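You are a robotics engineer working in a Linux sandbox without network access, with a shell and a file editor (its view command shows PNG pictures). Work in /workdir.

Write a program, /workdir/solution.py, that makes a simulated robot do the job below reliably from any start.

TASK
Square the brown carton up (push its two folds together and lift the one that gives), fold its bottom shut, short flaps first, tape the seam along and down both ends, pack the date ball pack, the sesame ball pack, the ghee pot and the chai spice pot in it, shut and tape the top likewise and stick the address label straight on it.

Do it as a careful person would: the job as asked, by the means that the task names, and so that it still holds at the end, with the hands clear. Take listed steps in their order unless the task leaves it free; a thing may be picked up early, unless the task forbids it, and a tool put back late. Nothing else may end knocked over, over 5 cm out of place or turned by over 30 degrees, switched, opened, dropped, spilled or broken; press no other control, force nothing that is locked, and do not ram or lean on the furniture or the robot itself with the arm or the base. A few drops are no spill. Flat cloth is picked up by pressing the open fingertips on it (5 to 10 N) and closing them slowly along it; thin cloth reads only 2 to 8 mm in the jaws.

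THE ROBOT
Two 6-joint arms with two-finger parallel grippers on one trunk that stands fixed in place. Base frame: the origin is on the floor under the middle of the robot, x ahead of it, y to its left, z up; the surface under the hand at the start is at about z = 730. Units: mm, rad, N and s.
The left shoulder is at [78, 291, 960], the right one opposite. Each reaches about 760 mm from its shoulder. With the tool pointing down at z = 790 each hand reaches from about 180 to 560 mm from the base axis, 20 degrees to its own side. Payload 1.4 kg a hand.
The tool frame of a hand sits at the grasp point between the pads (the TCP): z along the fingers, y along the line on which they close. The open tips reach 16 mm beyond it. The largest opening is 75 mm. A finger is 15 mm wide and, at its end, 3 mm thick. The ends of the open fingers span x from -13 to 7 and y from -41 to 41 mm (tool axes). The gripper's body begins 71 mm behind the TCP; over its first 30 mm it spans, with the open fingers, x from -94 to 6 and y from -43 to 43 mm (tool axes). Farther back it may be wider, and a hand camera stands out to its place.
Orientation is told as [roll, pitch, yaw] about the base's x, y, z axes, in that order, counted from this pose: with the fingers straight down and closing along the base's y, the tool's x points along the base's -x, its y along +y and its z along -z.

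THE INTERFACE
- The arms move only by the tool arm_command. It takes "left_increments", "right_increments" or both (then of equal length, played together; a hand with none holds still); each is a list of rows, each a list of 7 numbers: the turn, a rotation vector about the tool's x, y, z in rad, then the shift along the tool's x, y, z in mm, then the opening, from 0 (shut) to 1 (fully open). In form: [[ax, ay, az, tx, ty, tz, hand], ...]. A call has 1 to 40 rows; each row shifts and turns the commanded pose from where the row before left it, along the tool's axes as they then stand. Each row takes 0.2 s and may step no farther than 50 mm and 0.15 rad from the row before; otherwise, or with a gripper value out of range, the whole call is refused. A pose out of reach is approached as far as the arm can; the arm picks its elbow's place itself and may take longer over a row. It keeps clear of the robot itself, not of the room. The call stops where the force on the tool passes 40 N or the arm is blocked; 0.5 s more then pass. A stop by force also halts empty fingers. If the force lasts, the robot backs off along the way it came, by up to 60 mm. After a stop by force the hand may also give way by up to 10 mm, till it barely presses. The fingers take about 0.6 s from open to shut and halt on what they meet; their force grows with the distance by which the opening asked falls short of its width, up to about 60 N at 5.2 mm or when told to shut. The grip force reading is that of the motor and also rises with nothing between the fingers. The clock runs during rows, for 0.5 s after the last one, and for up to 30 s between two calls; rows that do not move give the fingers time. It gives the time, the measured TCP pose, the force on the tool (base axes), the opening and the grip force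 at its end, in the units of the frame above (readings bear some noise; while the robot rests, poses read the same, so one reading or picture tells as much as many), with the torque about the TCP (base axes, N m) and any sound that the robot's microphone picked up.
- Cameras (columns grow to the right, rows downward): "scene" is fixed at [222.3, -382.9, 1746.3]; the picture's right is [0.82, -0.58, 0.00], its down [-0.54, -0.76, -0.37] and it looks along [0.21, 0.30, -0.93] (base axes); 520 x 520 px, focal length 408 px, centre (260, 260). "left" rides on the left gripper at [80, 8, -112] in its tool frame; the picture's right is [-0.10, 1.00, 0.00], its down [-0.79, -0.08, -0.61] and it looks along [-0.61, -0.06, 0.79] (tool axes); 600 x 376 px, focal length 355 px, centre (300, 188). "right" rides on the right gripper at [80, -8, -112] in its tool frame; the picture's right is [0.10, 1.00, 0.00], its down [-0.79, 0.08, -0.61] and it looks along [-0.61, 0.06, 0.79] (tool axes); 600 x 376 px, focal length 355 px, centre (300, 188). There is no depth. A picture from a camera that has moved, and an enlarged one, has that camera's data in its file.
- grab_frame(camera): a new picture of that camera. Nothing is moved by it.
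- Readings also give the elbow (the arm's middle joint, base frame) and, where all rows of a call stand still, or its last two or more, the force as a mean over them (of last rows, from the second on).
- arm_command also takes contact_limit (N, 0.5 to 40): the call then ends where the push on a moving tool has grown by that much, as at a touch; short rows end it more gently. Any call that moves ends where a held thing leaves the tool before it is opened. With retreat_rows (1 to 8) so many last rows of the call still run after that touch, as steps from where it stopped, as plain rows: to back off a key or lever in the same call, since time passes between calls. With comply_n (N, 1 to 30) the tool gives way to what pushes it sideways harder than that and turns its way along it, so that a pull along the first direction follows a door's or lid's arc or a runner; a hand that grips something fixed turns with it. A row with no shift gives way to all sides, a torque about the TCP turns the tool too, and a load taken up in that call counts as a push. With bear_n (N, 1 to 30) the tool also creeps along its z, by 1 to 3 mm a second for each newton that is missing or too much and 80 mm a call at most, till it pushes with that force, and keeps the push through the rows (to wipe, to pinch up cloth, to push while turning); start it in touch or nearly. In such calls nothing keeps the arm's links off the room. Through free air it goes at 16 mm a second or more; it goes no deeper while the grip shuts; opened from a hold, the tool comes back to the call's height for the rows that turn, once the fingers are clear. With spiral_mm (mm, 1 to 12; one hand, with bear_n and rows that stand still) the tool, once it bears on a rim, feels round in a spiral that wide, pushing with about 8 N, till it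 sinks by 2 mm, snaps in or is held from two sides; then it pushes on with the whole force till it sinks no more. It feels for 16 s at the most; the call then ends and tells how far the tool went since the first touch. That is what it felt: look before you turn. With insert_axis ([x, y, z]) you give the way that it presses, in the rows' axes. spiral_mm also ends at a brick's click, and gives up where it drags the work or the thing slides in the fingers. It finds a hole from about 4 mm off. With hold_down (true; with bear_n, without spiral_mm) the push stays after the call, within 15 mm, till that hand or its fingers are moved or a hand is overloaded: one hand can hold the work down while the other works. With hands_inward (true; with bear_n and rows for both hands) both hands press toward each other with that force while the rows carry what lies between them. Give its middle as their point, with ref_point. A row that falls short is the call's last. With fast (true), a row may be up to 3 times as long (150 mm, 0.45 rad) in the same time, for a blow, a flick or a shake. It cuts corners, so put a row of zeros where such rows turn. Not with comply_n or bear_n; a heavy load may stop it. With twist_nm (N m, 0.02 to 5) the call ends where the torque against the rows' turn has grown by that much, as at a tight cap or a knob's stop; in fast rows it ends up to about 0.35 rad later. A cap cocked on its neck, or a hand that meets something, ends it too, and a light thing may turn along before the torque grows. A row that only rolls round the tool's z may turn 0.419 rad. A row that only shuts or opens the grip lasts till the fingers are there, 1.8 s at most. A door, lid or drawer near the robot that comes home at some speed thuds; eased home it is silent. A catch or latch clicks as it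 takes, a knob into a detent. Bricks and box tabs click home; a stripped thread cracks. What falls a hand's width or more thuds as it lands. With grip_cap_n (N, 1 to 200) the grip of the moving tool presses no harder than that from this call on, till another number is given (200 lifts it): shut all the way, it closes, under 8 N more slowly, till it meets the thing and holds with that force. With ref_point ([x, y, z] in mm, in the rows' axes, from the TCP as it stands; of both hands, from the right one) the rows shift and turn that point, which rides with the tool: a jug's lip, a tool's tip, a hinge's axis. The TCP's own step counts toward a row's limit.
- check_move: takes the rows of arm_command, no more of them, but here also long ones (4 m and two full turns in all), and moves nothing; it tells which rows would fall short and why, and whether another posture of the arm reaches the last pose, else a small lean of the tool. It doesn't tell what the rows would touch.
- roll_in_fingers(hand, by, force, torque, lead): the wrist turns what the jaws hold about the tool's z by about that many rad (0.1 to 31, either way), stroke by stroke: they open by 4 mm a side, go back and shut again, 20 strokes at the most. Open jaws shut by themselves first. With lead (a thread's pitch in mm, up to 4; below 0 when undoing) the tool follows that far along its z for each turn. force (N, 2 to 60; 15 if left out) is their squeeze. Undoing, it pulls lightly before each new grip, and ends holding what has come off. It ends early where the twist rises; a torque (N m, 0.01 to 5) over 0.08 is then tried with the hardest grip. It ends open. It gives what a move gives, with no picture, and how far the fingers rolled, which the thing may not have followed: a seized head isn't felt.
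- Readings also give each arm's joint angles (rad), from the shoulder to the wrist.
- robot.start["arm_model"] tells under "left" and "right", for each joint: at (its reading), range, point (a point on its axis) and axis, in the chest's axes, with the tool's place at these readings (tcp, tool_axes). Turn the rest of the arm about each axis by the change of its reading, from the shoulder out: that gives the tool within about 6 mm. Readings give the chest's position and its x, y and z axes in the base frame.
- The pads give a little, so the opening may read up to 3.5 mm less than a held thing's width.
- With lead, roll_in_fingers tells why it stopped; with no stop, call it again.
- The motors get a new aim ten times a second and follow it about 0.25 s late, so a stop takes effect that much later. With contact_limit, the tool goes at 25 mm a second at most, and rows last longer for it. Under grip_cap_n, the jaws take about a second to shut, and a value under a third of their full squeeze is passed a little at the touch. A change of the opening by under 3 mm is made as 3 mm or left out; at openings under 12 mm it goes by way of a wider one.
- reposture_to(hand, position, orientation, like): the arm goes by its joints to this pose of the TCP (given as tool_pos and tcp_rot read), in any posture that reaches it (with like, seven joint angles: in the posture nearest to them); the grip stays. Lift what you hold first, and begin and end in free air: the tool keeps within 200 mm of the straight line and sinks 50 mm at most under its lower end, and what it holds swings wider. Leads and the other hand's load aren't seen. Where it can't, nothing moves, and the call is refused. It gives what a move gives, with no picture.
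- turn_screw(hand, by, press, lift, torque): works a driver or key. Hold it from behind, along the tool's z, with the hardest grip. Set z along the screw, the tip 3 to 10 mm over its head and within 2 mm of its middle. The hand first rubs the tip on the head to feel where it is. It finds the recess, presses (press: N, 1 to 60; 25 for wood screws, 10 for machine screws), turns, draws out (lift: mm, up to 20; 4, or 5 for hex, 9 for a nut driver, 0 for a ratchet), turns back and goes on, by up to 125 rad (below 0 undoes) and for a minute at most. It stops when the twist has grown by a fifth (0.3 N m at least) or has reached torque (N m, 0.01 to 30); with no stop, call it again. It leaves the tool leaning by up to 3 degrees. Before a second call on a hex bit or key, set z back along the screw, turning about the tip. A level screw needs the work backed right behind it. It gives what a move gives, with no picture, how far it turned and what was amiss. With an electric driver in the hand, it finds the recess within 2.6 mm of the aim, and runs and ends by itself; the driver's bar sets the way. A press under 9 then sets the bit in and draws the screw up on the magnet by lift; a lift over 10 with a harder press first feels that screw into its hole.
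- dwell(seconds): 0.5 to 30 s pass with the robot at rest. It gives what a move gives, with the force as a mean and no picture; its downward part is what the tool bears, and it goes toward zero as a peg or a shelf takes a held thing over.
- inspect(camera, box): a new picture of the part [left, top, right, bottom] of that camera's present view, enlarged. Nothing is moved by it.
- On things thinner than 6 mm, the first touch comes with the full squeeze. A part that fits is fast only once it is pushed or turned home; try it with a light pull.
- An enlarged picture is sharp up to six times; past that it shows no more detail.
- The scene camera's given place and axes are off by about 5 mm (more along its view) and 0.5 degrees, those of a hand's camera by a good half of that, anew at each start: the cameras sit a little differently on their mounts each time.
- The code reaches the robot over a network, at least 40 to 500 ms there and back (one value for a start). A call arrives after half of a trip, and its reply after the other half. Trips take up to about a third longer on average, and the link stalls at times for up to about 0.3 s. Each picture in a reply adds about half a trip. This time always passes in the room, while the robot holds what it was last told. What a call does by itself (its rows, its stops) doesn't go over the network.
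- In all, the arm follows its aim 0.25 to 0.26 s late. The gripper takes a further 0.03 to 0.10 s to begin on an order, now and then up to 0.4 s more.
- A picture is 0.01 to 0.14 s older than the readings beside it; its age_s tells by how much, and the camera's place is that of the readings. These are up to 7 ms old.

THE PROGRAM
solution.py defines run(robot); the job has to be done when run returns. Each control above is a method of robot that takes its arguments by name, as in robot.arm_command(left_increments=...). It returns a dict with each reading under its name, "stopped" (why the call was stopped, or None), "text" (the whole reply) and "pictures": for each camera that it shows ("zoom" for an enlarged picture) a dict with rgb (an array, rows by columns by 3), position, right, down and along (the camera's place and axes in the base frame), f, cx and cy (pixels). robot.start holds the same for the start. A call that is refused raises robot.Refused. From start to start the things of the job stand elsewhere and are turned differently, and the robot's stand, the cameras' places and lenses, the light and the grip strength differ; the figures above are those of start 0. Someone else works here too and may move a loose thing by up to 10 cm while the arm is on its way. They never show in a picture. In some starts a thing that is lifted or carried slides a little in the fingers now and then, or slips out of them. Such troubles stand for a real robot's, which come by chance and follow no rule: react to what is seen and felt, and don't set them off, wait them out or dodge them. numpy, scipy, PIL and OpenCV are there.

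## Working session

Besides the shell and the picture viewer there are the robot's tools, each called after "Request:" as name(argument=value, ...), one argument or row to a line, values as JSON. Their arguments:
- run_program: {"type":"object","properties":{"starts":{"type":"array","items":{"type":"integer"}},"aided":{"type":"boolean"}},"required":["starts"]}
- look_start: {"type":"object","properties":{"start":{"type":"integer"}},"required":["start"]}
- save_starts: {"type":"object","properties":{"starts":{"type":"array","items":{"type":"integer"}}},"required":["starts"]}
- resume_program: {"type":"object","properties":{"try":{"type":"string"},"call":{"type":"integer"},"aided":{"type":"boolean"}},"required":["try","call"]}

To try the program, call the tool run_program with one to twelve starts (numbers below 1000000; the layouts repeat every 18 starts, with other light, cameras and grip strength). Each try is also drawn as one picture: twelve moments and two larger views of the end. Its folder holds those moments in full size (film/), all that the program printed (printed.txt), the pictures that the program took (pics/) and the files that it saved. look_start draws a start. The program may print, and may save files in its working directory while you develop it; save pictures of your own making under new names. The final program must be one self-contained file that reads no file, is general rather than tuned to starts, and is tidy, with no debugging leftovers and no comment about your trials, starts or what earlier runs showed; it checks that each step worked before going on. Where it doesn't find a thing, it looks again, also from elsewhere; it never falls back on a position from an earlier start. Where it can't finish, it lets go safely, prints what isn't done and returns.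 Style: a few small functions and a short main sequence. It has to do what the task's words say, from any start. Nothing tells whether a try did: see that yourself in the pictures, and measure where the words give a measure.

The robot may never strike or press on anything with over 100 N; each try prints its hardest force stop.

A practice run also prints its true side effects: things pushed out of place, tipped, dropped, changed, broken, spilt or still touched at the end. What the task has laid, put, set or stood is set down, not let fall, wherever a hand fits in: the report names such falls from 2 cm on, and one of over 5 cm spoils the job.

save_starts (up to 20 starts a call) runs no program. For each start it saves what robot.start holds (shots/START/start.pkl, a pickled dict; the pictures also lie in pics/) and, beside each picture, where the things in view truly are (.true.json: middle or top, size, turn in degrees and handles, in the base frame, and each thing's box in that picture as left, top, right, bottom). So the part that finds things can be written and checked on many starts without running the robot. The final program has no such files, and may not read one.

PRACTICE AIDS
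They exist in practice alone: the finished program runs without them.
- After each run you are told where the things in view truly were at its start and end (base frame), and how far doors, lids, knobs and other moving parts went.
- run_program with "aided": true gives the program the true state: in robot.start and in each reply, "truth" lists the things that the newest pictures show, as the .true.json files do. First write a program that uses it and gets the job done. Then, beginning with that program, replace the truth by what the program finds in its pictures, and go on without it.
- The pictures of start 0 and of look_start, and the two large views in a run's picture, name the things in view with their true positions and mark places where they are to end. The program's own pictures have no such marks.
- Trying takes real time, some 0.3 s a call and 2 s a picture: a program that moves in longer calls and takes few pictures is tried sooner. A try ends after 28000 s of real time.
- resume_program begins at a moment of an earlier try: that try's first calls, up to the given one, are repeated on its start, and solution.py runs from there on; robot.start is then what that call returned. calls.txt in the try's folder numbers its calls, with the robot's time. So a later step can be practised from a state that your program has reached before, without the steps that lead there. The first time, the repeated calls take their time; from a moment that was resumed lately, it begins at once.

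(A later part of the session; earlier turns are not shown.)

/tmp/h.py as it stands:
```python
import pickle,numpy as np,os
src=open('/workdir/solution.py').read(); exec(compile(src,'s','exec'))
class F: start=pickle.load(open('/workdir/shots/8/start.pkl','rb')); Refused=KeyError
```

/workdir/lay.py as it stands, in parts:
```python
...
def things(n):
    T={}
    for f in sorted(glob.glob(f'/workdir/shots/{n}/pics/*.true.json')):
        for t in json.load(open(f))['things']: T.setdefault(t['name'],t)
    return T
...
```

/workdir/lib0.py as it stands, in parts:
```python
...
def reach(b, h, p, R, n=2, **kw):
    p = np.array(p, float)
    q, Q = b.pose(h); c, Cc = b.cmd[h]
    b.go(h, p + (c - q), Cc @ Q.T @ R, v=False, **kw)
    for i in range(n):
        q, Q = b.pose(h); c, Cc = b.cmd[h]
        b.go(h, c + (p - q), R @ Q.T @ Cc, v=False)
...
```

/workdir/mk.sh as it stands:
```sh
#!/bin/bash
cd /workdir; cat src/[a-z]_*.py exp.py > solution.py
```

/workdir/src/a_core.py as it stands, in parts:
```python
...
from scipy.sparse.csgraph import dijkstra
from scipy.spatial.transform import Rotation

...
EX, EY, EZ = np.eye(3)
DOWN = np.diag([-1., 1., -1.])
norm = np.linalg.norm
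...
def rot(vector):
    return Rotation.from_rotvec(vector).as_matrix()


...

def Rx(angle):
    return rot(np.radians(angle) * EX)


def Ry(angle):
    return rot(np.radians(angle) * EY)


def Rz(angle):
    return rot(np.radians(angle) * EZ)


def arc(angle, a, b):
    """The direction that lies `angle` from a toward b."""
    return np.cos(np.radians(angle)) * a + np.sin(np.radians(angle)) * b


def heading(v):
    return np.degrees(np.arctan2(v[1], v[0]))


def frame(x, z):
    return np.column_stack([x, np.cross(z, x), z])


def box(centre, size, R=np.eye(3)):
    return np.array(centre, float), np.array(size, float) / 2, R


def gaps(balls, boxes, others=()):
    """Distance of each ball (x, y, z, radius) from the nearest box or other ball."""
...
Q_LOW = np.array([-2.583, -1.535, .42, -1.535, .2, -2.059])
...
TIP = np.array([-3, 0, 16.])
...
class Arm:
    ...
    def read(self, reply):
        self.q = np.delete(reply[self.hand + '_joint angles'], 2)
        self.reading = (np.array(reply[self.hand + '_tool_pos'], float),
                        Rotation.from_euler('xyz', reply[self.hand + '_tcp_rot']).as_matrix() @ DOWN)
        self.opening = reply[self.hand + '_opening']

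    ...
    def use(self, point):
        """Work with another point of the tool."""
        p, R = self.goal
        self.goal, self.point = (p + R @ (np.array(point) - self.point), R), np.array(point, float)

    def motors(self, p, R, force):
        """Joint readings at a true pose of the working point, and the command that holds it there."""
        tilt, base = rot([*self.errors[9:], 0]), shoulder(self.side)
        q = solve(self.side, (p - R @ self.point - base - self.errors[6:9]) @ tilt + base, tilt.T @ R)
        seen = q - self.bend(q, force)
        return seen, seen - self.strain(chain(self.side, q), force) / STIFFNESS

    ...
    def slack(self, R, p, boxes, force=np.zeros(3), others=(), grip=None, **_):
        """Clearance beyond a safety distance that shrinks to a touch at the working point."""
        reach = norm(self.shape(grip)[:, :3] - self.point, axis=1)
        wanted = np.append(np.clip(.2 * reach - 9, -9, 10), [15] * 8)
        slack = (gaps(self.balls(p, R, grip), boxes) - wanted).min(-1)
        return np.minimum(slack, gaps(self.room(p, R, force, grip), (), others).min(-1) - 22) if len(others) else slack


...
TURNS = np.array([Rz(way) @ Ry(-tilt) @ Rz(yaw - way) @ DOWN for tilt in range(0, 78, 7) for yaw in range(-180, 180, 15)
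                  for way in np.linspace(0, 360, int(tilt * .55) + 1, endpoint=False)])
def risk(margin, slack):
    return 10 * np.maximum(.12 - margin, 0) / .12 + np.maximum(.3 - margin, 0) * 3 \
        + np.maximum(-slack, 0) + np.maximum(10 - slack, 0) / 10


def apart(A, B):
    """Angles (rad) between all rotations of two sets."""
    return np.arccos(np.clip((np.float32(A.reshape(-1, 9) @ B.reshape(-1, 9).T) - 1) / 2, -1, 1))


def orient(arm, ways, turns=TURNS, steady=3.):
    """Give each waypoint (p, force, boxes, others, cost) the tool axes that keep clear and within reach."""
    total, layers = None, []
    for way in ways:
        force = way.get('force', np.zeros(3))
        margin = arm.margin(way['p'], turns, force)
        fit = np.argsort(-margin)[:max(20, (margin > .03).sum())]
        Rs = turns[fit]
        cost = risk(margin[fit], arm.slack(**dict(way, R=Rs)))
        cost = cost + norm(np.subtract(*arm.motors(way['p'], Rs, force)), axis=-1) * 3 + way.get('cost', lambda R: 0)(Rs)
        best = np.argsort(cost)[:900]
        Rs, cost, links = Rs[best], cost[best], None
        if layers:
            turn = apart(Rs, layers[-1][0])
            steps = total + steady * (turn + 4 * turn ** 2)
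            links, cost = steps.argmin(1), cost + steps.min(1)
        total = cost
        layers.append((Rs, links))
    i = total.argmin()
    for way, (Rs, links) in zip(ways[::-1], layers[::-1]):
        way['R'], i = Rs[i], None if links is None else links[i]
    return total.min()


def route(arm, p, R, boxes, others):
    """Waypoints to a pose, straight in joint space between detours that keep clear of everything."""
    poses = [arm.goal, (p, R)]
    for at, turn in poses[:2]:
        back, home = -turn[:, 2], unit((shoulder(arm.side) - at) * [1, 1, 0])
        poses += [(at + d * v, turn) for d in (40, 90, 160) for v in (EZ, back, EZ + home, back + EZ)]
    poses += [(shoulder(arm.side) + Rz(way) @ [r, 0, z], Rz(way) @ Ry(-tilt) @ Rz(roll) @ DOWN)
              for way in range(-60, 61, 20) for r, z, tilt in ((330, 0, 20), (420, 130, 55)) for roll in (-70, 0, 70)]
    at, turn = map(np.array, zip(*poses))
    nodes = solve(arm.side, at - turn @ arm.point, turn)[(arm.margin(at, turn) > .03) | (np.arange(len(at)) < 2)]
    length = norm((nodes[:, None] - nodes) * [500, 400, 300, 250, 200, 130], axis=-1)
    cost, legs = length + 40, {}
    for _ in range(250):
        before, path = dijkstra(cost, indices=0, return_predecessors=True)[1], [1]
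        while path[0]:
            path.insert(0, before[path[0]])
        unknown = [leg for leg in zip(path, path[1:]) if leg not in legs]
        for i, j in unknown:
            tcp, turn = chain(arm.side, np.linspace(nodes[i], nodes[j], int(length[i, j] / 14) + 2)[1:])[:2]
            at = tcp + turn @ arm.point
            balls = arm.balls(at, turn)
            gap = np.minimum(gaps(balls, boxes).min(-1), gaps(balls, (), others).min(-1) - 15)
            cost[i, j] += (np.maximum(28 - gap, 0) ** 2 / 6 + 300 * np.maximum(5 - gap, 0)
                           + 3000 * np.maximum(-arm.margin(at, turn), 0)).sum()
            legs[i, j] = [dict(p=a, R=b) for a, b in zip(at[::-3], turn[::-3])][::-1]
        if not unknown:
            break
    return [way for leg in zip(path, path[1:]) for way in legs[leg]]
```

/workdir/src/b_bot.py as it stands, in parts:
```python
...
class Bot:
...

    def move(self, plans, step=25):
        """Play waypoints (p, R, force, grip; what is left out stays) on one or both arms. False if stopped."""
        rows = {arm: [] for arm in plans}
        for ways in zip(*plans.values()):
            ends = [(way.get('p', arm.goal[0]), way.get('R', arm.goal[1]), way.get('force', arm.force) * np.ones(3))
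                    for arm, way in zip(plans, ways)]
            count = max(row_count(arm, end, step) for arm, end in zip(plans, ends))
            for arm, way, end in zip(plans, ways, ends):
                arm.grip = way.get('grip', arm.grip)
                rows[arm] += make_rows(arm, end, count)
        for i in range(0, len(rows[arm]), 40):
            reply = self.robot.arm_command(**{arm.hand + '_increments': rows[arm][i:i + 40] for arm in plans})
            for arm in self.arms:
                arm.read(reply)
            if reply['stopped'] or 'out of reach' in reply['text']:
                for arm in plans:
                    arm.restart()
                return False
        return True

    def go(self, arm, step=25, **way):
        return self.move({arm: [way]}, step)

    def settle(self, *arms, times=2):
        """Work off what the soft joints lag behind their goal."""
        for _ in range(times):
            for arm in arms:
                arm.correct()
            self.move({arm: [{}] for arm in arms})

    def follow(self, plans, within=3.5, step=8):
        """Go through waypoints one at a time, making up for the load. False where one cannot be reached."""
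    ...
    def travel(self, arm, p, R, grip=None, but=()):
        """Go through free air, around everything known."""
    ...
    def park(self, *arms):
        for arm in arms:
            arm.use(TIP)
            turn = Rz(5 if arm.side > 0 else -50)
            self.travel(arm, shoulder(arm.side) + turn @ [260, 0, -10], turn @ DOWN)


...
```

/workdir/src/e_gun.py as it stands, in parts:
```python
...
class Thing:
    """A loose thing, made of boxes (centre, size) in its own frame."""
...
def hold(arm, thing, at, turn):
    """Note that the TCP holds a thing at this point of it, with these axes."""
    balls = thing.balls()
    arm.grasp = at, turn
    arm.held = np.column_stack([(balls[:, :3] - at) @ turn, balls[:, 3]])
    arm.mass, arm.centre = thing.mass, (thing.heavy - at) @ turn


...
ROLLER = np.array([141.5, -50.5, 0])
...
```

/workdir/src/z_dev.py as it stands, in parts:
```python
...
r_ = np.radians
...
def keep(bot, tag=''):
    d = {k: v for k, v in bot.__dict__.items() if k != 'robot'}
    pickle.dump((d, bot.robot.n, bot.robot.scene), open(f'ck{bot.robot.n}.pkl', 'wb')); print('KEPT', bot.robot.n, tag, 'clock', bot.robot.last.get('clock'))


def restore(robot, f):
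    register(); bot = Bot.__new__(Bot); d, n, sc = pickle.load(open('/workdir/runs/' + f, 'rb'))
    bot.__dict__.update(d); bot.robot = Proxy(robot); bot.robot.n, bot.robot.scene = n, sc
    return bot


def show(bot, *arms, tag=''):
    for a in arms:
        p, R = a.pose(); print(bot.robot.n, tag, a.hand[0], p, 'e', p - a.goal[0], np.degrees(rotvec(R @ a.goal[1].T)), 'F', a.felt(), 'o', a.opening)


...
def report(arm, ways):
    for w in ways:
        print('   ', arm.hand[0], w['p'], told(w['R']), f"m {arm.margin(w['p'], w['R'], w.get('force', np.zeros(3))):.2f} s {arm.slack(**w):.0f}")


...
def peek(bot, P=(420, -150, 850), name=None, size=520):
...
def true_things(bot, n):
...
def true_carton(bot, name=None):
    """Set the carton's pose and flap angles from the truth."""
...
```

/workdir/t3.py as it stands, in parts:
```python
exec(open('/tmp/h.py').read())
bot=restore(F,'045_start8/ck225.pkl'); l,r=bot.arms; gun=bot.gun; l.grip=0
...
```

```bash
cd /workdir
python3 - <<'E'
s=open('src/a_core.py').read()
a=s.index('def orient(');b=s.index('def route(')
s=s[:a]+'''def orient(arm, ways, turns=TURNS, steady=3.):
    """Give each waypoint (p, force, grip, boxes, others) the tool axes that keep clear and within reach.

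    A waypoint may bring its own `turns`, with a `p` and a `cost` for each. Returns the cost of the choice."""
    total, layers = None, []
    for way in ways:
        Rs, force = way.pop('turns', turns), way.get('force', np.zeros(3))
        ps = np.broadcast_to(way['p'], (len(Rs), 3))
        margin, cost = arm.margin(ps, Rs, force), np.broadcast_to(way.pop('cost', 0), len(Rs))
        fit = np.argsort(-margin)[:max(20, (margin > .03).sum())]
        ps, Rs = ps[fit], Rs[fit]
        cost = cost[fit] + risk(margin[fit], arm.slack(**dict(way, p=ps, R=Rs)))
        cost = cost + norm(np.subtract(*arm.motors(ps, Rs, force)), axis=-1) * 3
        best = np.argsort(cost)[:900]
        ps, Rs, cost, links = ps[best], Rs[best], cost[best], None
        if layers:
            turn = apart(Rs, layers[-1][1])
            swerve = cdist(ps - way['p'].reshape(-1, 3).mean(0), layers[-1][0] - middle) / 100
            steps = total + steady * (turn + 4 * turn ** 2 + swerve + 4 * swerve ** 2)
            links, cost = steps.argmin(1), cost + steps.min(1)
        total, middle = cost, way['p'].reshape(-1, 3).mean(0)
        layers.append((ps, Rs, links))
    i = total.argmin()
    for way, (ps, Rs, links) in zip(ways[::-1], layers[::-1]):
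        way['p'], way['R'], i = ps[i], Rs[i], None if links is None else links[i]
    return total.min()


'''+s[b:]
s=s.replace("from scipy.spatial.transform","from scipy.spatial.distance import cdist\nfrom scipy.spatial.transform")
s=s.replace('''def Rx(angle):
    return rot(np.radians(angle) * EX)''','''def Rx(angle):
    return rot(np.multiply.outer(np.radians(angle), EX))''').replace("rot(np.radians(angle) * EY)","rot(np.multiply.outer(np.radians(angle), EY))").replace("rot(np.radians(angle) * EZ)","rot(np.multiply.outer(np.radians(angle), EZ))")
s=s.replace('''def box(centre''','''def grid(*values):
    """Every combination, as one array for each list of values."""
    return np.array(list(itertools.product(*values)), float).T


def box(centre''')
open('src/a_core.py','w').write(s)
E
cat > src/f_pack.py <<'E'


# ---------------------------------------------------------------- packing

FLOOR = -44


def grasp_ways(bot, thing, at, turn, opening, yaws):
    """Down onto a thing, which looks the same when turned by any of these angles."""
    axes = thing.axes @ Rz(np.array(yaws))
    boxes = bot.boxes(thing.name, 'order board')
    return [dict(p=thing.centre + axes @ at + h * EZ, turns=axes @ turn, grip=opening / 75, boxes=boxes) for h in (60, 0)]


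def stow_ways(bot, thing, at, turn, xs, y, floor, yaws):
    """Down between the flaps, leaning as the hand needs room; at the end the thing is almost level."""
    carton, ways = bot.carton, []
    length, width, height = thing.parts[0][1]
    boxes = bot.boxes('carton', 'table', thing.name) + carton.boxes()[:8]
    for h in (130 - floor + 15, 110 - floor * .75, 75 - floor * .5, 40 - floor * .25, 25, 0):
        free = h / 160
        leans = np.linspace(-1, 1, 5)
        x, dy, lean, pitch, yaw = grid(xs, (0, -y * free / 2), leans * (13 + 12 * free), leans * (450 / length + 4 + 22 * free), yaws)
        axes = carton.axes @ Rx(lean) @ Ry(pitch) @ Rz(yaw)
        low = abs(axes[:, 2]) @ [length, width, height] / 2
        centres = carton.centre + np.column_stack([x, y + dy, floor + low + h]) @ carton.axes.T
        ways.append(dict(p=centres + axes @ at, turns=axes @ turn, boxes=boxes, grip=(width + 3) / 75,
                         cost=(low - height / 2) / (4 if h == 0 else 40)))
    return ways


def plan_packing(bot, thing, side, floor):
    left, plans = bot.left, []
    length, width, height = thing.parts[0][1]
    round_ = length == width
    left.use(np.zeros(3))
    for tilt in ((0, 15, 30) if round_ else (25, 32, 39, 46)):
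        turn = Ry(-tilt) @ DOWN
        at = np.array([0 if round_ else length / 2 - 14, 0, height / 2 - 19]) - turn @ TIP * [not round_, 0, 1]
        take = grasp_ways(bot, thing, at, turn, width + 20, range(0, 360, 15 if round_ else 180))
        cost = orient(left, take, steady=50)
        hold(left, thing, at, turn)
        stow = stow_ways(bot, thing, at, turn, (0, 20, 40) if round_ else (-20, -10, 0, 10), 32 * side, floor,
                         range(0, 360, 20) if round_ else (176, 180, 184))
        cost2 = orient(left, stow)
        print(thing.name, tilt, round(cost, 1), round(cost2, 1))
        left.mass, left.held = 0, np.zeros((0, 4))
        plans.append((cost + cost2, take, stow, at, turn))
    return min(plans, key=lambda plan: plan[0])[1:]
E
cat > exp.py <<'E'
def goods(bot, n):
    T = true_things(bot, n); out = []
    for name, m in (('date ball pack', .09), ('sesame ball pack', .09), ('ghee pot', .07), ('chai spice pot', .04)):
        t = T[name]; g = Thing(name, [((0, 0, 0), tuple(t['size']))], m); g.centre, g.axes = np.array(t['centre']), Rz(t['yaw']); out.append(g)
    return out
E
./mk.sh; cat > t2.py <<'E'
exec(open('/tmp/h.py').read())
bot=restore(F,'051_start8/ck343.pkl'); l,r=bot.arms; c=bot.carton
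c.angles={(e,k,s):90.*(e<0) for e in (1,-1) for k in (0,1) for s in (1,-1)}
import time
for n,cen,yaw in ((8,(438,-117),123),(16,(420,-225),124)):
    c.centre=np.r_[cen,782.]; c.axes=Rz(yaw); G=goods(bot,n)
    for g,side,floor in zip(G,(1,-1,1,-1),(-44,-44,-6,-6)):
        t=time.time(); take,stow,at,turn=plan_packing(bot,g,side,floor); print(time.time()-t); report(l,take[1:]); hold(l,g,at,turn)
        for w in stow:
            A=c.axes.T@w['R']@turn.T; cen=(w['p']-w['R']@turn.T@at-c.centre)@c.axes
            print('    ',cen,np.degrees(Rotation.from_matrix(A).as_euler('XYZ')),f"m {l.margin(w['p'],w['R']):.2f} s {l.slack(**w):.0f}")
        l.mass, l.held = 0, np.zeros((0, 4)); del bot.things[g.name]
E
OMP_NUM_THREADS=1 python3 t2.py
```

```text
date ball pack 25 0.0 31.2
date ball pack 32 0.0 29.3
date ball pack 39 0.0 27.2
date ball pack 46 0.0 27.6
0.37399768829345703
    l [458.6 160.7 771.5] tilt 39 az 27 yaw 27 m 0.80 s 23
     [ 10.   13.1 169.5] [-13.6  -0.  176. ] m 0.43 s 39
     [ 10.   17.7 122.9] [-11.9   0.  176. ] m 0.63 s 18
     [10.  22.3 87.5] [-10.1 -10.3 176. ] m 0.21 s 0
     [-20.   26.9  29.5] [  8.4   0.  176. ] m 0.50 s -5
     [-20.   29.5   3.2] [  7.4   0.  176. ] m 0.55 s -5
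     [-20.   32.  -22.2] [  6.5   0.  176. ] m 0.58 s -5
sesame ball pack 25 0.0 25.4
sesame ball pack 32 0.0 28.2
sesame ball pack 39 0.0 25.7
sesame ball pack 46 0.0 27.7
0.3112521171569824
    l [422.2 237.  774.2] tilt 25 az 27 yaw 27 m 0.68 s 29
     [-10.  -13.1 189.7] [ -27.2   16.7 -176. ] m 0.32 s 44
     [-10.  -17.7 140.3] [ -23.7   13.5 -176. ] m 0.37 s 22
     [-20.  -22.3  90.5] [ -20.3   10.3 -176. ] m 0.21 s 11
     [-20.  -26.9  40.3] [ -16.8    7.2 -176. ] m 0.11 s -0
     [-20.  -32.   14.4] [ -7.4  10.8 176. ] m 0.35 s -3
     [-10.  -32.  -14.7] [ -6.5   7.3 176. ] m 0.32 s -8
ghee pot 0 0.0 4.0
ghee pot 15 0.0 4.2
ghee pot 30 0.0 6.4
0.561699390411377
    l [380. 322. 781.] tilt 0 az 0 yaw -3 m 0.90 s 36
     [ 20.   16.9 176.5] [-12.2  16.9 -80. ] m 0.36 s 52
     [ 20.   20.5 138.9] [-10.8  14.4 -80. ] m 0.43 s 32
     [ 20.   24.2 101.1] [ -9.4  11.9 -80. ] m 0.48 s 27
     [20.  27.8 63.3] [ -8.1   9.4 -80. ] m 0.50 s 12
     [20.  29.5 46.2] [ -7.4   8.2 -80. ] m 0.50 s 7
     [20.  32.  20.3] [ -6.5   6.5 -80. ] m 0.49 s 7
chai spice pot 0 0.0 4.6
chai spice pot 15 0.0 4.7
chai spice pot 30 0.0 8.0
0.4945070743560791
    l [300. 281. 777.] tilt 0 az 0 yaw -3 m 0.53 s 21
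     [ 40.  -16.9 175.3] [ 12.2  16.9 100. ] m 0.25 s 54
     [ 40.  -20.6 137.4] [ 10.8  14.4 100. ] m 0.34 s 32
     [ 40.  -24.2  99.5] [  9.4  11.9 100. ] m 0.41 s 26
     [ 40.  -27.9  61.6] [  8.1   9.4 100. ] m 0.46 s 8
     [ 40.  -32.   44.4] [  7.4   8.2 100. ] m 0.47 s 7
     [ 40.  -32.   18.3] [  6.5   6.5 100. ] m 0.47 s 6
date ball pack 25 0.0 207.3
date ball pack 32 0.0 170.7
date ball pack 39 0.0 101.5
date ball pack 46 0.0 70.8
0.20494532585144043
    l [442.  164.9 770. ] tilt 46 az 22 yaw 22 m 0.59 s 21
     [-20.   32.  186.2] [  27.2   16.7 -176. ] m 0.32 s 29
     [-20.   32.  137.1] [  23.7   13.5 -176. ] m 0.35 s -4
     [-20.   32.   87.7] [  20.3   10.3 -176. ] m 0.32 s -13
     [-20.  32.  38.] [  16.8    7.2 -176. ] m 0.24 s -12
     [-20.   32.    9.7] [  14.9    5.4 -176. ] m 0.15 s -12
     [-20.   32.  -14.7] [   6.5    7.3 -176. ] m 0.27 s -13
sesame ball pack 25 0.0 210.6
sesame ball pack 32 0.0 171.7
sesame ball pack 39 0.0 101.4
sesame ball pack 46 0.0 70.9
0.2017371654510498
    l [474.   85.9 770. ] tilt 46 az 22 yaw 22 m 0.68 s 26
     [-20.  -32.  186.2] [-27.2  16.7 176. ] m 0.31 s 29
     [-20.  -32.  137.1] [-23.7  13.5 176. ] m 0.34 s -4
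     [-20.  -32.   87.7] [-20.3  10.3 176. ] m 0.32 s -13
     [-20. -32.  38.] [-16.8   7.2 176. ] m 0.23 s -12
     [-20.  -32.    9.7] [-14.9   5.4 176. ] m 0.14 s -12
     [-20.  -32.  -14.7] [ -6.5   7.3 176. ] m 0.28 s -13
ghee pot 0 0.3 70.4
ghee pot 15 1.8 8.8
ghee pot 30 0.6 12.6
0.31955909729003906
    l [432.  -34.  779.7] tilt 15 az 37 yaw 37 m 0.60 s -0
     [ 40.   32.  183.9] [ 24.3  33.8 180. ] m 0.82 s 49
     [ 40.  32. 146.] [ 21.6  28.7 180. ] m 0.75 s 22
     [ 40.   32.  107.8] [ 18.8  23.7 180. ] m 0.66 s 17
     [40.  32.  69.3] [ 16.1  18.7 180. ] m 0.53 s 10
     [40.  32.  51.7] [ 14.9  16.4 180. ] m 0.46 s 4
     [40. 32. 25.] [ 13.  13. 180.] m 0.32 s -1
chai spice pot 0 3.5 72.4
chai spice pot 15 0.5 12.7
chai spice pot 30 0.0 15.5
0.30983948707580566
    l [515.    1.  775.7] tilt 15 az -38 yaw -38 m 0.33 s 30
     [ 40.  -32.  182.4] [-24.3  33.8 180. ] m 0.81 s 50
     [ 40.  -32.  144.4] [-21.6  28.7 180. ] m 0.74 s 24
     [ 40.  -32.  106.1] [-18.8  23.7 180. ] m 0.65 s 16
     [ 40.  -32.   67.4] [-16.1  18.7 180. ] m 0.53 s 8
     [ 40.  -32.   49.9] [-14.9  16.4 180. ] m 0.46 s 3
     [ 40.  -32.   22.4] [-13.  13. 160.] m 0.29 s -2
```

```bash
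cd /workdir && cat > t3.py <<'E'
exec(open('/tmp/h.py').read())
import lay
bot=restore(F,'045_start8/ck225.pkl'); l,r=bot.arms; gun=bot.gun
def roller(c,yaw,H,x,z,n,pitch,turn,f=4):
    t=Rz(yaw)[:,0]; return np.r_[c,H]+x*t+z*EZ, frame(arc(pitch,EZ,-t),np.cross(EZ,t))@turn, -f*(n[0]*t+n[1]*EZ)
for beta in (0,10):
  hold(r,gun,np.array([-44,-16.5,-2]),Ry(-beta)@Rz(180)@DOWN); r.point=(ROLLER-r.grasp[0])@r.grasp[1]; tu=r.grasp[1]
  print('beta',beta)
  for x in (460,430,400,370,340,310):
    line=f'{x} '
    for y in (-40,-80,-120,-160,-200,-240):
      b=max((min(min(r.margin(*roller((x,y),yaw,H,s*126,z,(s,0),124 if s>0 else 184,tu)) for z in (0,-45) for s in (1,-1)) for H in (910,836)),yaw) for yaw in range(115,146,5))
      line+=f' {b[0]:5.2f}@{b[1]}'
    print(line)
X,Y=grid(range(290,470,10),range(-280,0,10))
for n in range(18):
    T=lay.things(n); p=T['date ball pack']; s=T['sesame ball pack']; A=Rz(p['yaw'])
    mid=np.mean([T[k]['centre'] for k in T if k.endswith(('pack','pot'))],0)
    cb=T['order board']['centre'] if 'order board' in T else mid
    lab=T['address label']; G=Rz(lab['yaw']); v=G[:,1]*np.sign(G[0,1])
    B=[box(np.r_[cb[:2],0],(170,270,100),A)]; Fd=[box(np.r_[lab['centre'][:2],0]+13*v,(120,144,100),G)]
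    rim=np.array([(a,b,0) for a in np.linspace(-114,114,9) for b in (-79,79)]+[(a,b,0) for a in (-114,114) for b in np.linspace(-79,79,7)])
    res=[]
    for x,y in zip(X,Y):
        P=np.c_[rim@Rz(128).T+[x,y,0],np.zeros(len(rim))]
        if gaps(P,B).min()>15 and gaps(P,Fd).min()>35: res.append((round(np.hypot(x-60,y-300)),int(x),int(y)))
    print(n,[min([q for q in res if q[1]==x],default=None) for x in (310,340,370,400,430)])
E
OMP_NUM_THREADS=1 python3 t3.py
```

```text
beta 0
460   0.31@125  0.29@120  0.27@115  0.16@115  0.06@115 -0.04@115
430   0.29@125  0.27@120  0.25@115  0.15@115  0.06@115 -0.05@115
400   0.26@125  0.21@125  0.18@120  0.15@115  0.05@115 -0.05@115
370   0.24@130  0.17@125  0.12@125  0.08@120  0.05@115 -0.05@115
340   0.19@135  0.13@130  0.07@125  0.04@120  0.03@115 -0.03@115
310   0.14@140  0.10@135  0.04@130  0.02@125  0.01@120 -0.03@115
beta 10
460   0.44@135  0.39@130  0.36@130  0.36@125  0.34@120  0.32@115
430   0.38@140  0.37@135  0.32@130  0.28@130  0.25@120  0.23@115
400   0.35@140  0.34@140  0.28@135  0.23@130  0.19@125  0.16@120
370   0.32@145  0.26@145  0.22@140  0.16@135  0.11@130  0.07@125
340   0.23@145  0.20@145  0.14@145  0.07@140  0.01@135 -0.05@130
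310   0.15@145  0.10@145  0.05@145 -0.03@145 -0.11@135 -0.17@125
0 [(398, 310, -10), (448, 340, -50), (483, 370, -70), (495, 400, -60), (516, 430, -60)]
1 [(532, 310, -170), (573, 340, -200), (571, 370, -180), (572, 400, -160), (606, 430, -180)]
2 [(463, 310, -90), (480, 340, -90), (498, 370, -90), (517, 400, -90), (575, 430, -140)]
3 [(532, 310, -170), (539, 340, -160), (546, 370, -150), (596, 400, -190), (638, 430, -220)]
4 [(414, 310, -30), (440, 340, -40), (468, 370, -50), (502, 400, -70), (538, 430, -90)]
5 [(398, 310, -10), (418, 340, -10), (438, 370, -10), (460, 400, -10), (483, 430, -10)]
6 [(497, 310, -130), (539, 340, -160), (555, 370, -160), (580, 400, -170), (598, 430, -170)]
7 [(430, 310, -50), (456, 340, -60), (483, 370, -70), (510, 400, -80), (516, 430, -60)]
8 [(406, 310, -20), (456, 340, -60), (498, 370, -90), (502, 400, -70), (516, 430, -60)]
9 [(497, 310, -130), (513, 340, -130), (530, 370, -130), (540, 400, -120), (552, 430, -110)]
10 [(398, 310, -10), (418, 340, -10), (438, 370, -10), (460, 400, -10), (489, 430, -20)]
11 [(472, 310, -100), (496, 340, -110), (522, 370, -120), (548, 400, -130), (575, 430, -140)]
12 [(398, 310, -10), (418, 340, -10), (438, 370, -10), (488, 400, -50), (516, 430, -60)]
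13 [(414, 310, -30), (456, 340, -60), (498, 370, -90), (517, 400, -90), (545, 430, -100)]
14 [(398, 310, -10), (418, 340, -10), (453, 370, -30), (481, 400, -40), (509, 430, -50)]
15 [(398, 310, -10), (418, 340, -10), (438, 370, -10), (460, 400, -10), (502, 430, -40)]
16 [(489, 310, -120), (539, 340, -160), (588, 370, -200), (638, 400, -240), (671, 430, -260)]
17 [(438, 310, -60), (488, 340, -100), (538, 370, -140), (580, 400, -170), (630, 430, -210)]
```

```bash
cd /workdir && python3 - <<'E'
s=open('src/b_bot.py').read()
s=s.replace("def move(self, plans, step=25):","def move(self, plans, step=25, **options):")
s=s.replace("rows[arm][i:i + 40] for arm in plans})","rows[arm][i:i + 40] for arm in plans}, **options)")
open('src/b_bot.py','w').write(s)
s=open('src/f_pack.py').read()
s=s.replace("(-20, -10, 0, 10)","(-22, -12, 0)").replace("        print(thing.name, tilt, round(cost, 1), round(cost2, 1))\n","")
s+='''

def pack(bot, thing, side, floor):
    left = bot.left
    take, stow, at, turn = plan_packing(bot, thing, side, floor)
    report(left, take[1:])
    bot.travel(left, take[0]['p'], take[0]['R'], take[0]['grip'])
    bot.settle(left, times=1)
    bot.follow({left: take[1:]}, 1.5, 12)
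    bot.move({left: [dict(grip=0)]}, grip_cap_n=18); show(bot, left, tag='shut')
    del bot.things[thing.name]
    hold(left, thing, at, turn)
    bot.go(left, 15, p=left.goal[0] + 70 * EZ); show(bot, left, tag='up')
    bot.travel(left, stow[0]['p'], stow[0]['R'])
    for way in stow:
        bot.follow({left: [dict(way, grip=0)]}, 2.5, 12)
    show(bot, left, tag='in'); peek(bot, bot.carton.centre + 50 * EZ, thing.name[:4] + '0', 380)
    left.mass, left.held = 0, np.zeros((0, 4))
    axes = left.goal[1] @ turn.T
    centre = left.goal[0] - axes @ at
    thing.centre, thing.axes = np.append(centre[:2], bot.carton.centre[2] + floor + thing.parts[0][1][2] / 2), Rz(heading(axes[:, 0]))
    bot.move({left: [dict(grip=(thing.parts[0][1][1] + 12) / 75), {}, {}]}, grip_cap_n=200)
    bot.follow({left: [dict(p=way['p'], R=way['R']) for way in stow[-2::-1]]}, 5, 12)
    bot.things[thing.name] = thing.boxes()


def pull_packs(bot):
    """Draw both packs toward the left end, where the hand had no room for them, so that the far flap can fold in."""
    carton, left = bot.carton, bot.left
    left.use(TIP)
    tilt, yaw = grid(range(30, 60, 4), (176, 180, 184))
    turns = carton.axes @ Rz(yaw) @ Ry(-tilt) @ DOWN
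    boxes = bot.boxes('carton', 'table', 'date ball pack', 'sesame ball pack') + carton.boxes()[:8]
    stops = ((-90, 150), (-95, 100), (-99, 50), (-101, 5), (-101, -24), (-84, -24), (-68, -24), (-76, -20), (-80, 20), (-85, 80), (-85, 150))
    ways = [dict(p=carton.at(x, 0, z), grip=56 / 75, boxes=boxes) for x, z in stops]
    orient(left, ways, turns); report(left, ways[2:7])
    bot.travel(left, ways[0]['p'], ways[0]['R'], 56 / 75)
    for i, way in enumerate(ways):
        bot.follow({left: [way]}, 2.5, 12)
        if i in (4, 6): show(bot, left); peek(bot, carton.centre + 50 * EZ, f'pull{i}', 380)
'''
open('src/f_pack.py','w').write(s)
E
cat >> src/z_dev.py <<'E'


def goods(bot, n):
    T = true_things(bot, n); out = []
    for name, m in (('date ball pack', .09), ('sesame ball pack', .09), ('ghee pot', .07), ('chai spice pot', .04)):
        t = T[name]; g = Thing(name, [((0, 0, 0), tuple(t['size']))], m); g.centre, g.axes = np.array(t['centre']), Rz(t['yaw']); out.append(g)
    return out


def inside(bot):
    c = bot.carton
    for t in bot.robot.truth or []:
        if t['name'].endswith(('pack', 'pot')):
            p = (np.array(t['centre']) - c.centre) @ c.axes
            if abs(p[0]) < 130 and abs(p[1]) < 90: print('     ', t['name'][:5], p, 'yaw', round((t['yaw'] - heading(c.axes[:, 0]) + 90) % 180 - 90), 'tilt', t['tilt'])
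E
cat > exp.py <<'E'
def run(robot):
    bot = restore(robot, '051_start8/ck343.pkl'); l, r = bot.arms; c = bot.carton
    c.angles = {(e, k, s): 90. * (e < 0) for e in (1, -1) for k in (0, 1) for s in (1, -1)}
    G = goods(bot, 8)
    for g, side in zip(G[:2], (1, -1)):
        pack(bot, g, side, -44); bot.park(l); true_carton(bot, g.name[:4] + '1'); inside(bot); keep(bot)
    pull_packs(bot); bot.park(l); true_carton(bot, 'pulled'); inside(bot); keep(bot)
E
./mk.sh; python3 dry.py | tail -12
```

```text
    l [458.6 160.7 771.5] tilt 39 az 27 yaw 27 m 0.80 s 23
KEPT 362  clock 34
    l [419.6 235.7 771.5] tilt 39 az 27 yaw 27 m 0.47 s 26
KEPT 381  clock 66
    l [ 492.3 -200.2  831.5] tilt 54 az -57 yaw -57 m 0.80 s 10
    l [ 493.3 -201.8  786.5] tilt 54 az -57 yaw -57 m 0.81 s 2
    l [ 493.3 -201.7  757.5] tilt 50 az -57 yaw -57 m 0.70 s -5
    l [ 484.  -187.4  757.6] tilt 46 az -57 yaw -57 m 0.72 s 1
    l [ 475.2 -174.   757.6] tilt 34 az -57 yaw -57 m 0.38 s -5
KEPT 394  clock 90
dry time 1.4 sim 89.60000000000001
```

Request:
resume_program(
  try="051_start8",
  call=343,
  aided=true,
)

```text
start 8: the program ran to its end; ended at 703 s after 104 calls; force stops 0; side effects: none; picture: runs/052_start8/film.png
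truly, at the start (base frame, mm): brown carton middle [397.0, -88.0, 732.0], turned -104.0 degrees; date ball pack middle [422.0, 142.0, 761.0], turned -153.0 degrees; brown carton inside top [354.0, -77.0, 808.0], turned -104.0 degrees; sesame ball pack middle [383.0, 217.0, 761.0], turned -153.0 degrees; ghee pot middle [380.0, 322.0, 763.0], turned -153.0 degrees; chai spice pot middle [300.0, 281.0, 761.0], turned -153.0 degrees; address label middle [612.0, 22.0, 805.0], turned -66.0 degrees; order board middle [376.0, 231.0, 736.0], turned -153.0 degrees; brown carton front bottom flap middle [311.0, -66.0, 732.0], turned to 0.0 degrees (shut 90.0, open 0.0); brown carton left bottom flap middle [323.0, -33.0, 738.0], turned to 0.0 degrees (shut 90.0, open 0.0); brown carton left wall middle [405.0, -54.0, 738.0], turned to 2.0 degrees (shut 90.0, open 0.0); brown carton back bottom flap middle [273.0, -211.0, 741.0], turned to 0.0 degrees (shut 90.0, open 0.0); brown carton back wall middle [360.0, -233.0, 741.0], turned to 178.0 degrees (shut 90.0, open 0.0); brown carton left top flap middle [488.0, -75.0, 738.0], turned to 0.0 degrees (shut 90.0, open 0.0); brown carton front top flap middle [483.0, -110.0, 732.0], turned to 0.0 degrees (shut 90.0, open 0.0); brown carton back top flap middle [446.0, -255.0, 741.0], turned to 0.0 degrees (shut 90.0, open 0.0)
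truly, at the end (base frame, mm): brown carton middle [497.0, -66.0, 782.0], turned -58.0 degrees; date ball pack middle [391.0, -108.0, 756.0], turned 122.0 degrees; brown carton inside top [431.0, -106.0, 738.0], turned -58.0 degrees; sesame ball pack middle [446.0, -71.0, 756.0], turned 121.0 degrees; ghee pot middle [380.0, 322.0, 763.0], turned -153.0 degrees; chai spice pot middle [300.0, 281.0, 761.0], turned -153.0 degrees; address label middle [612.0, 22.0, 805.0], turned -66.0 degrees; order board middle [376.0, 231.0, 736.0], turned -153.0 degrees; red tape gun middle [345.0, -521.0, 759.0], turned 43.0 degrees; brown carton left top flap middle [374.0, -14.0, 867.0], turned to 1.4 degrees (shut 90.0, open 0.0); brown carton back top flap middle [370.0, -152.0, 871.0], turned to 0.5 degrees (shut 90.0, open 0.0); brown carton left wall middle [374.0, -14.0, 782.0], turned to 87.6 degrees (shut 90.0, open 0.0); brown carton right top flap middle [493.0, -204.0, 867.0], turned to -1.4 degrees (shut 90.0, open 0.0); brown carton back wall middle [369.0, -152.0, 782.0], turned to 92.4 degrees (shut 90.0, open 0.0); brown carton front top flap middle [496.0, -66.0, 871.0], turned to 1.0 degrees (shut 90.0, open 0.0); brown carton right wall middle [492.0, -204.0, 782.0], turned to 87.6 degrees (shut 90.0, open 0.0)
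truly, parts that move: brown carton front bottom flap turns from 90 (shut) to 0 (open) degrees: 0 at the start, 0 to 90.2 on the way, 90 at the end; brown carton left bottom flap turns from 90 (shut) to 0 (open) degrees: 0 at the start, 0 to 89.9 on the way, 89.7 at the end; brown carton left wall turns from 90 (shut) to 0 (open) degrees: 2 at the start, 2 to 87.6 on the way, 87.6 at the end; brown carton back bottom flap turns from 90 (shut) to 0 (open) degrees: 0 at the start, 0 to 90.2 on the way, 90 at the end; brown carton back wall turns from 90 (shut) to 0 (open) degrees: 178 at the start, 92.4 to 178 on the way, 92.4 at the end; brown carton left top flap turns from 90 (shut) to 0 (open) degrees: 0 at the start, 0 to 1.4 on the way, 1.4 at the end; brown carton front top flap turns from 90 (shut) to 0 (open) degrees: 0 at the start, 0 to 1.3 on the way, 1 at the end; brown carton back top flap turns from 90 (shut) to 0 (open) degrees: 0 at the start, 0 to 0.6 on the way, 0.5 at the end
    l [458.6 160.7 771.5] tilt 39 az 27 yaw 27 m 0.80 s 23
350 shut l [457.5 160.7 770.1] e [-1.1  0.  -1.5] [ 0.2 -0.  -0.2] F [-0.   0.1 -0.3] o 47.2
351 up l [455.5 162.7 835.8] e [-3.2  2.  -5.7] [ 0.7  1.  -0.1] F [-0.3 -0.2  1.2] o 41.3
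368 in l [ 446.  -188.2  771.5] e [-0.7 -1.4  1.9] [-0.1  0.3  0.1] F [ 1.4 -1.4 -2.3] o 41.3
  T 369 date0 C[501, -73, 782] y-58 t90 bB90 bT0 bW92 fB90 fT1 lB90 lW88 rT0 rW88
  T 378 date1 C[499, -75, 783] y-58 t90 bT0 bW92 fT1 lT1 lW88 rT0 rW88
   carton moved [-2.5 -2.1 -0.2] [-0.1 -0.2 -0.1] res 6.2
      date  [-16.5  32.9 -25.5] yaw 1 tilt 0
KEPT 378  clock 612.5
    l [419.6 235.7 771.5] tilt 39 az 27 yaw 27 m 0.47 s 26
384 shut l [420.5 234.6 771.7] e [ 0.9 -1.1  0.2] [ 0.1 -0.1  0. ] F [ 1.2  0.6 -1.8] o 41.3
385 up l [420.4 236.2 836.1] e [ 0.8  0.5 -5.4] [0.5 0.6 0.2] F [-1.6 -0.3  2.5] o 41.3
394 in l [ 496.8 -155.7  770. ] e [ 1.  -0.4  0.6] [ 0.1 -0.1  0.1] F [ 0.9 -1.1 -1.5] o 41.3
  T 395 sesa0 C[499, -75, 783] y-58 t90 bB90 bT0 bW92 fB90 fT1 lB90 rB90 rT0 rW88
  T 409 sesa1 C[502, -74, 782] y-57 t90 bT0 bW92 fT1 lT1 lW88 rT0 rW88
   carton moved [3.1 1.8 0. ] [-0.2  0.3  0.3] res 5.2
      date  [-16.9  33.4 -25.7] yaw 1 tilt 0
      sesam [-17.9 -31.8 -25.5] yaw 0 tilt 0
KEPT 409  clock 656.9
    l [ 493.2 -200.1  831.7] tilt 54 az -57 yaw -56 m 0.80 s 10
    l [ 494.2 -201.8  786.7] tilt 54 az -57 yaw -56 m 0.81 s 2
    l [ 494.1 -201.9  757.7] tilt 50 az -57 yaw -56 m 0.70 s -5
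    l [ 484.8 -187.7  757.7] tilt 46 az -57 yaw -56 m 0.72 s 1
    l [ 476.  -174.3  757.6] tilt 34 az -57 yaw -57 m 0.38 s -5
421  l [ 497.9 -206.8  767.4] e [ 3.8 -5.   9.7] [-0.9 -0.9  0. ] F [ 2.2 -3.  -4.9] o 54.2
  T 422 pull4 C[502, -74, 782] y-57 t90 bB90 bT0 bW92 fB90 fT1 lB90 rB90 rT-0 rW88
430  l [ 476.1 -172.9  756.2] e [ 0.1  1.4 -1.4] [ 0.3 -0.2  0.2] F [ 0.8 -0.9 -7.4] o 54.2
  T 431 pull6 C[496, -65, 782] y-58 t90 bB90 bT0 bW92 fB90 fT1 lB90 rB90 rT-6 rW88
  T 447 pulled C[497, -66, 782] y-58 t90 bT0 bW92 fT1 lT1 lW88 rT-1 rW88
   carton moved [-5.7  8.4 -0.1] [ 0.1 -0.1 -0.8] res 4.9
      date  [ 23.4  34.9 -25.5] yaw 0 tilt 0
      sesam [ 25.1 -31.4 -25.5] yaw -1 tilt 0
KEPT 447  clock 703.0
```

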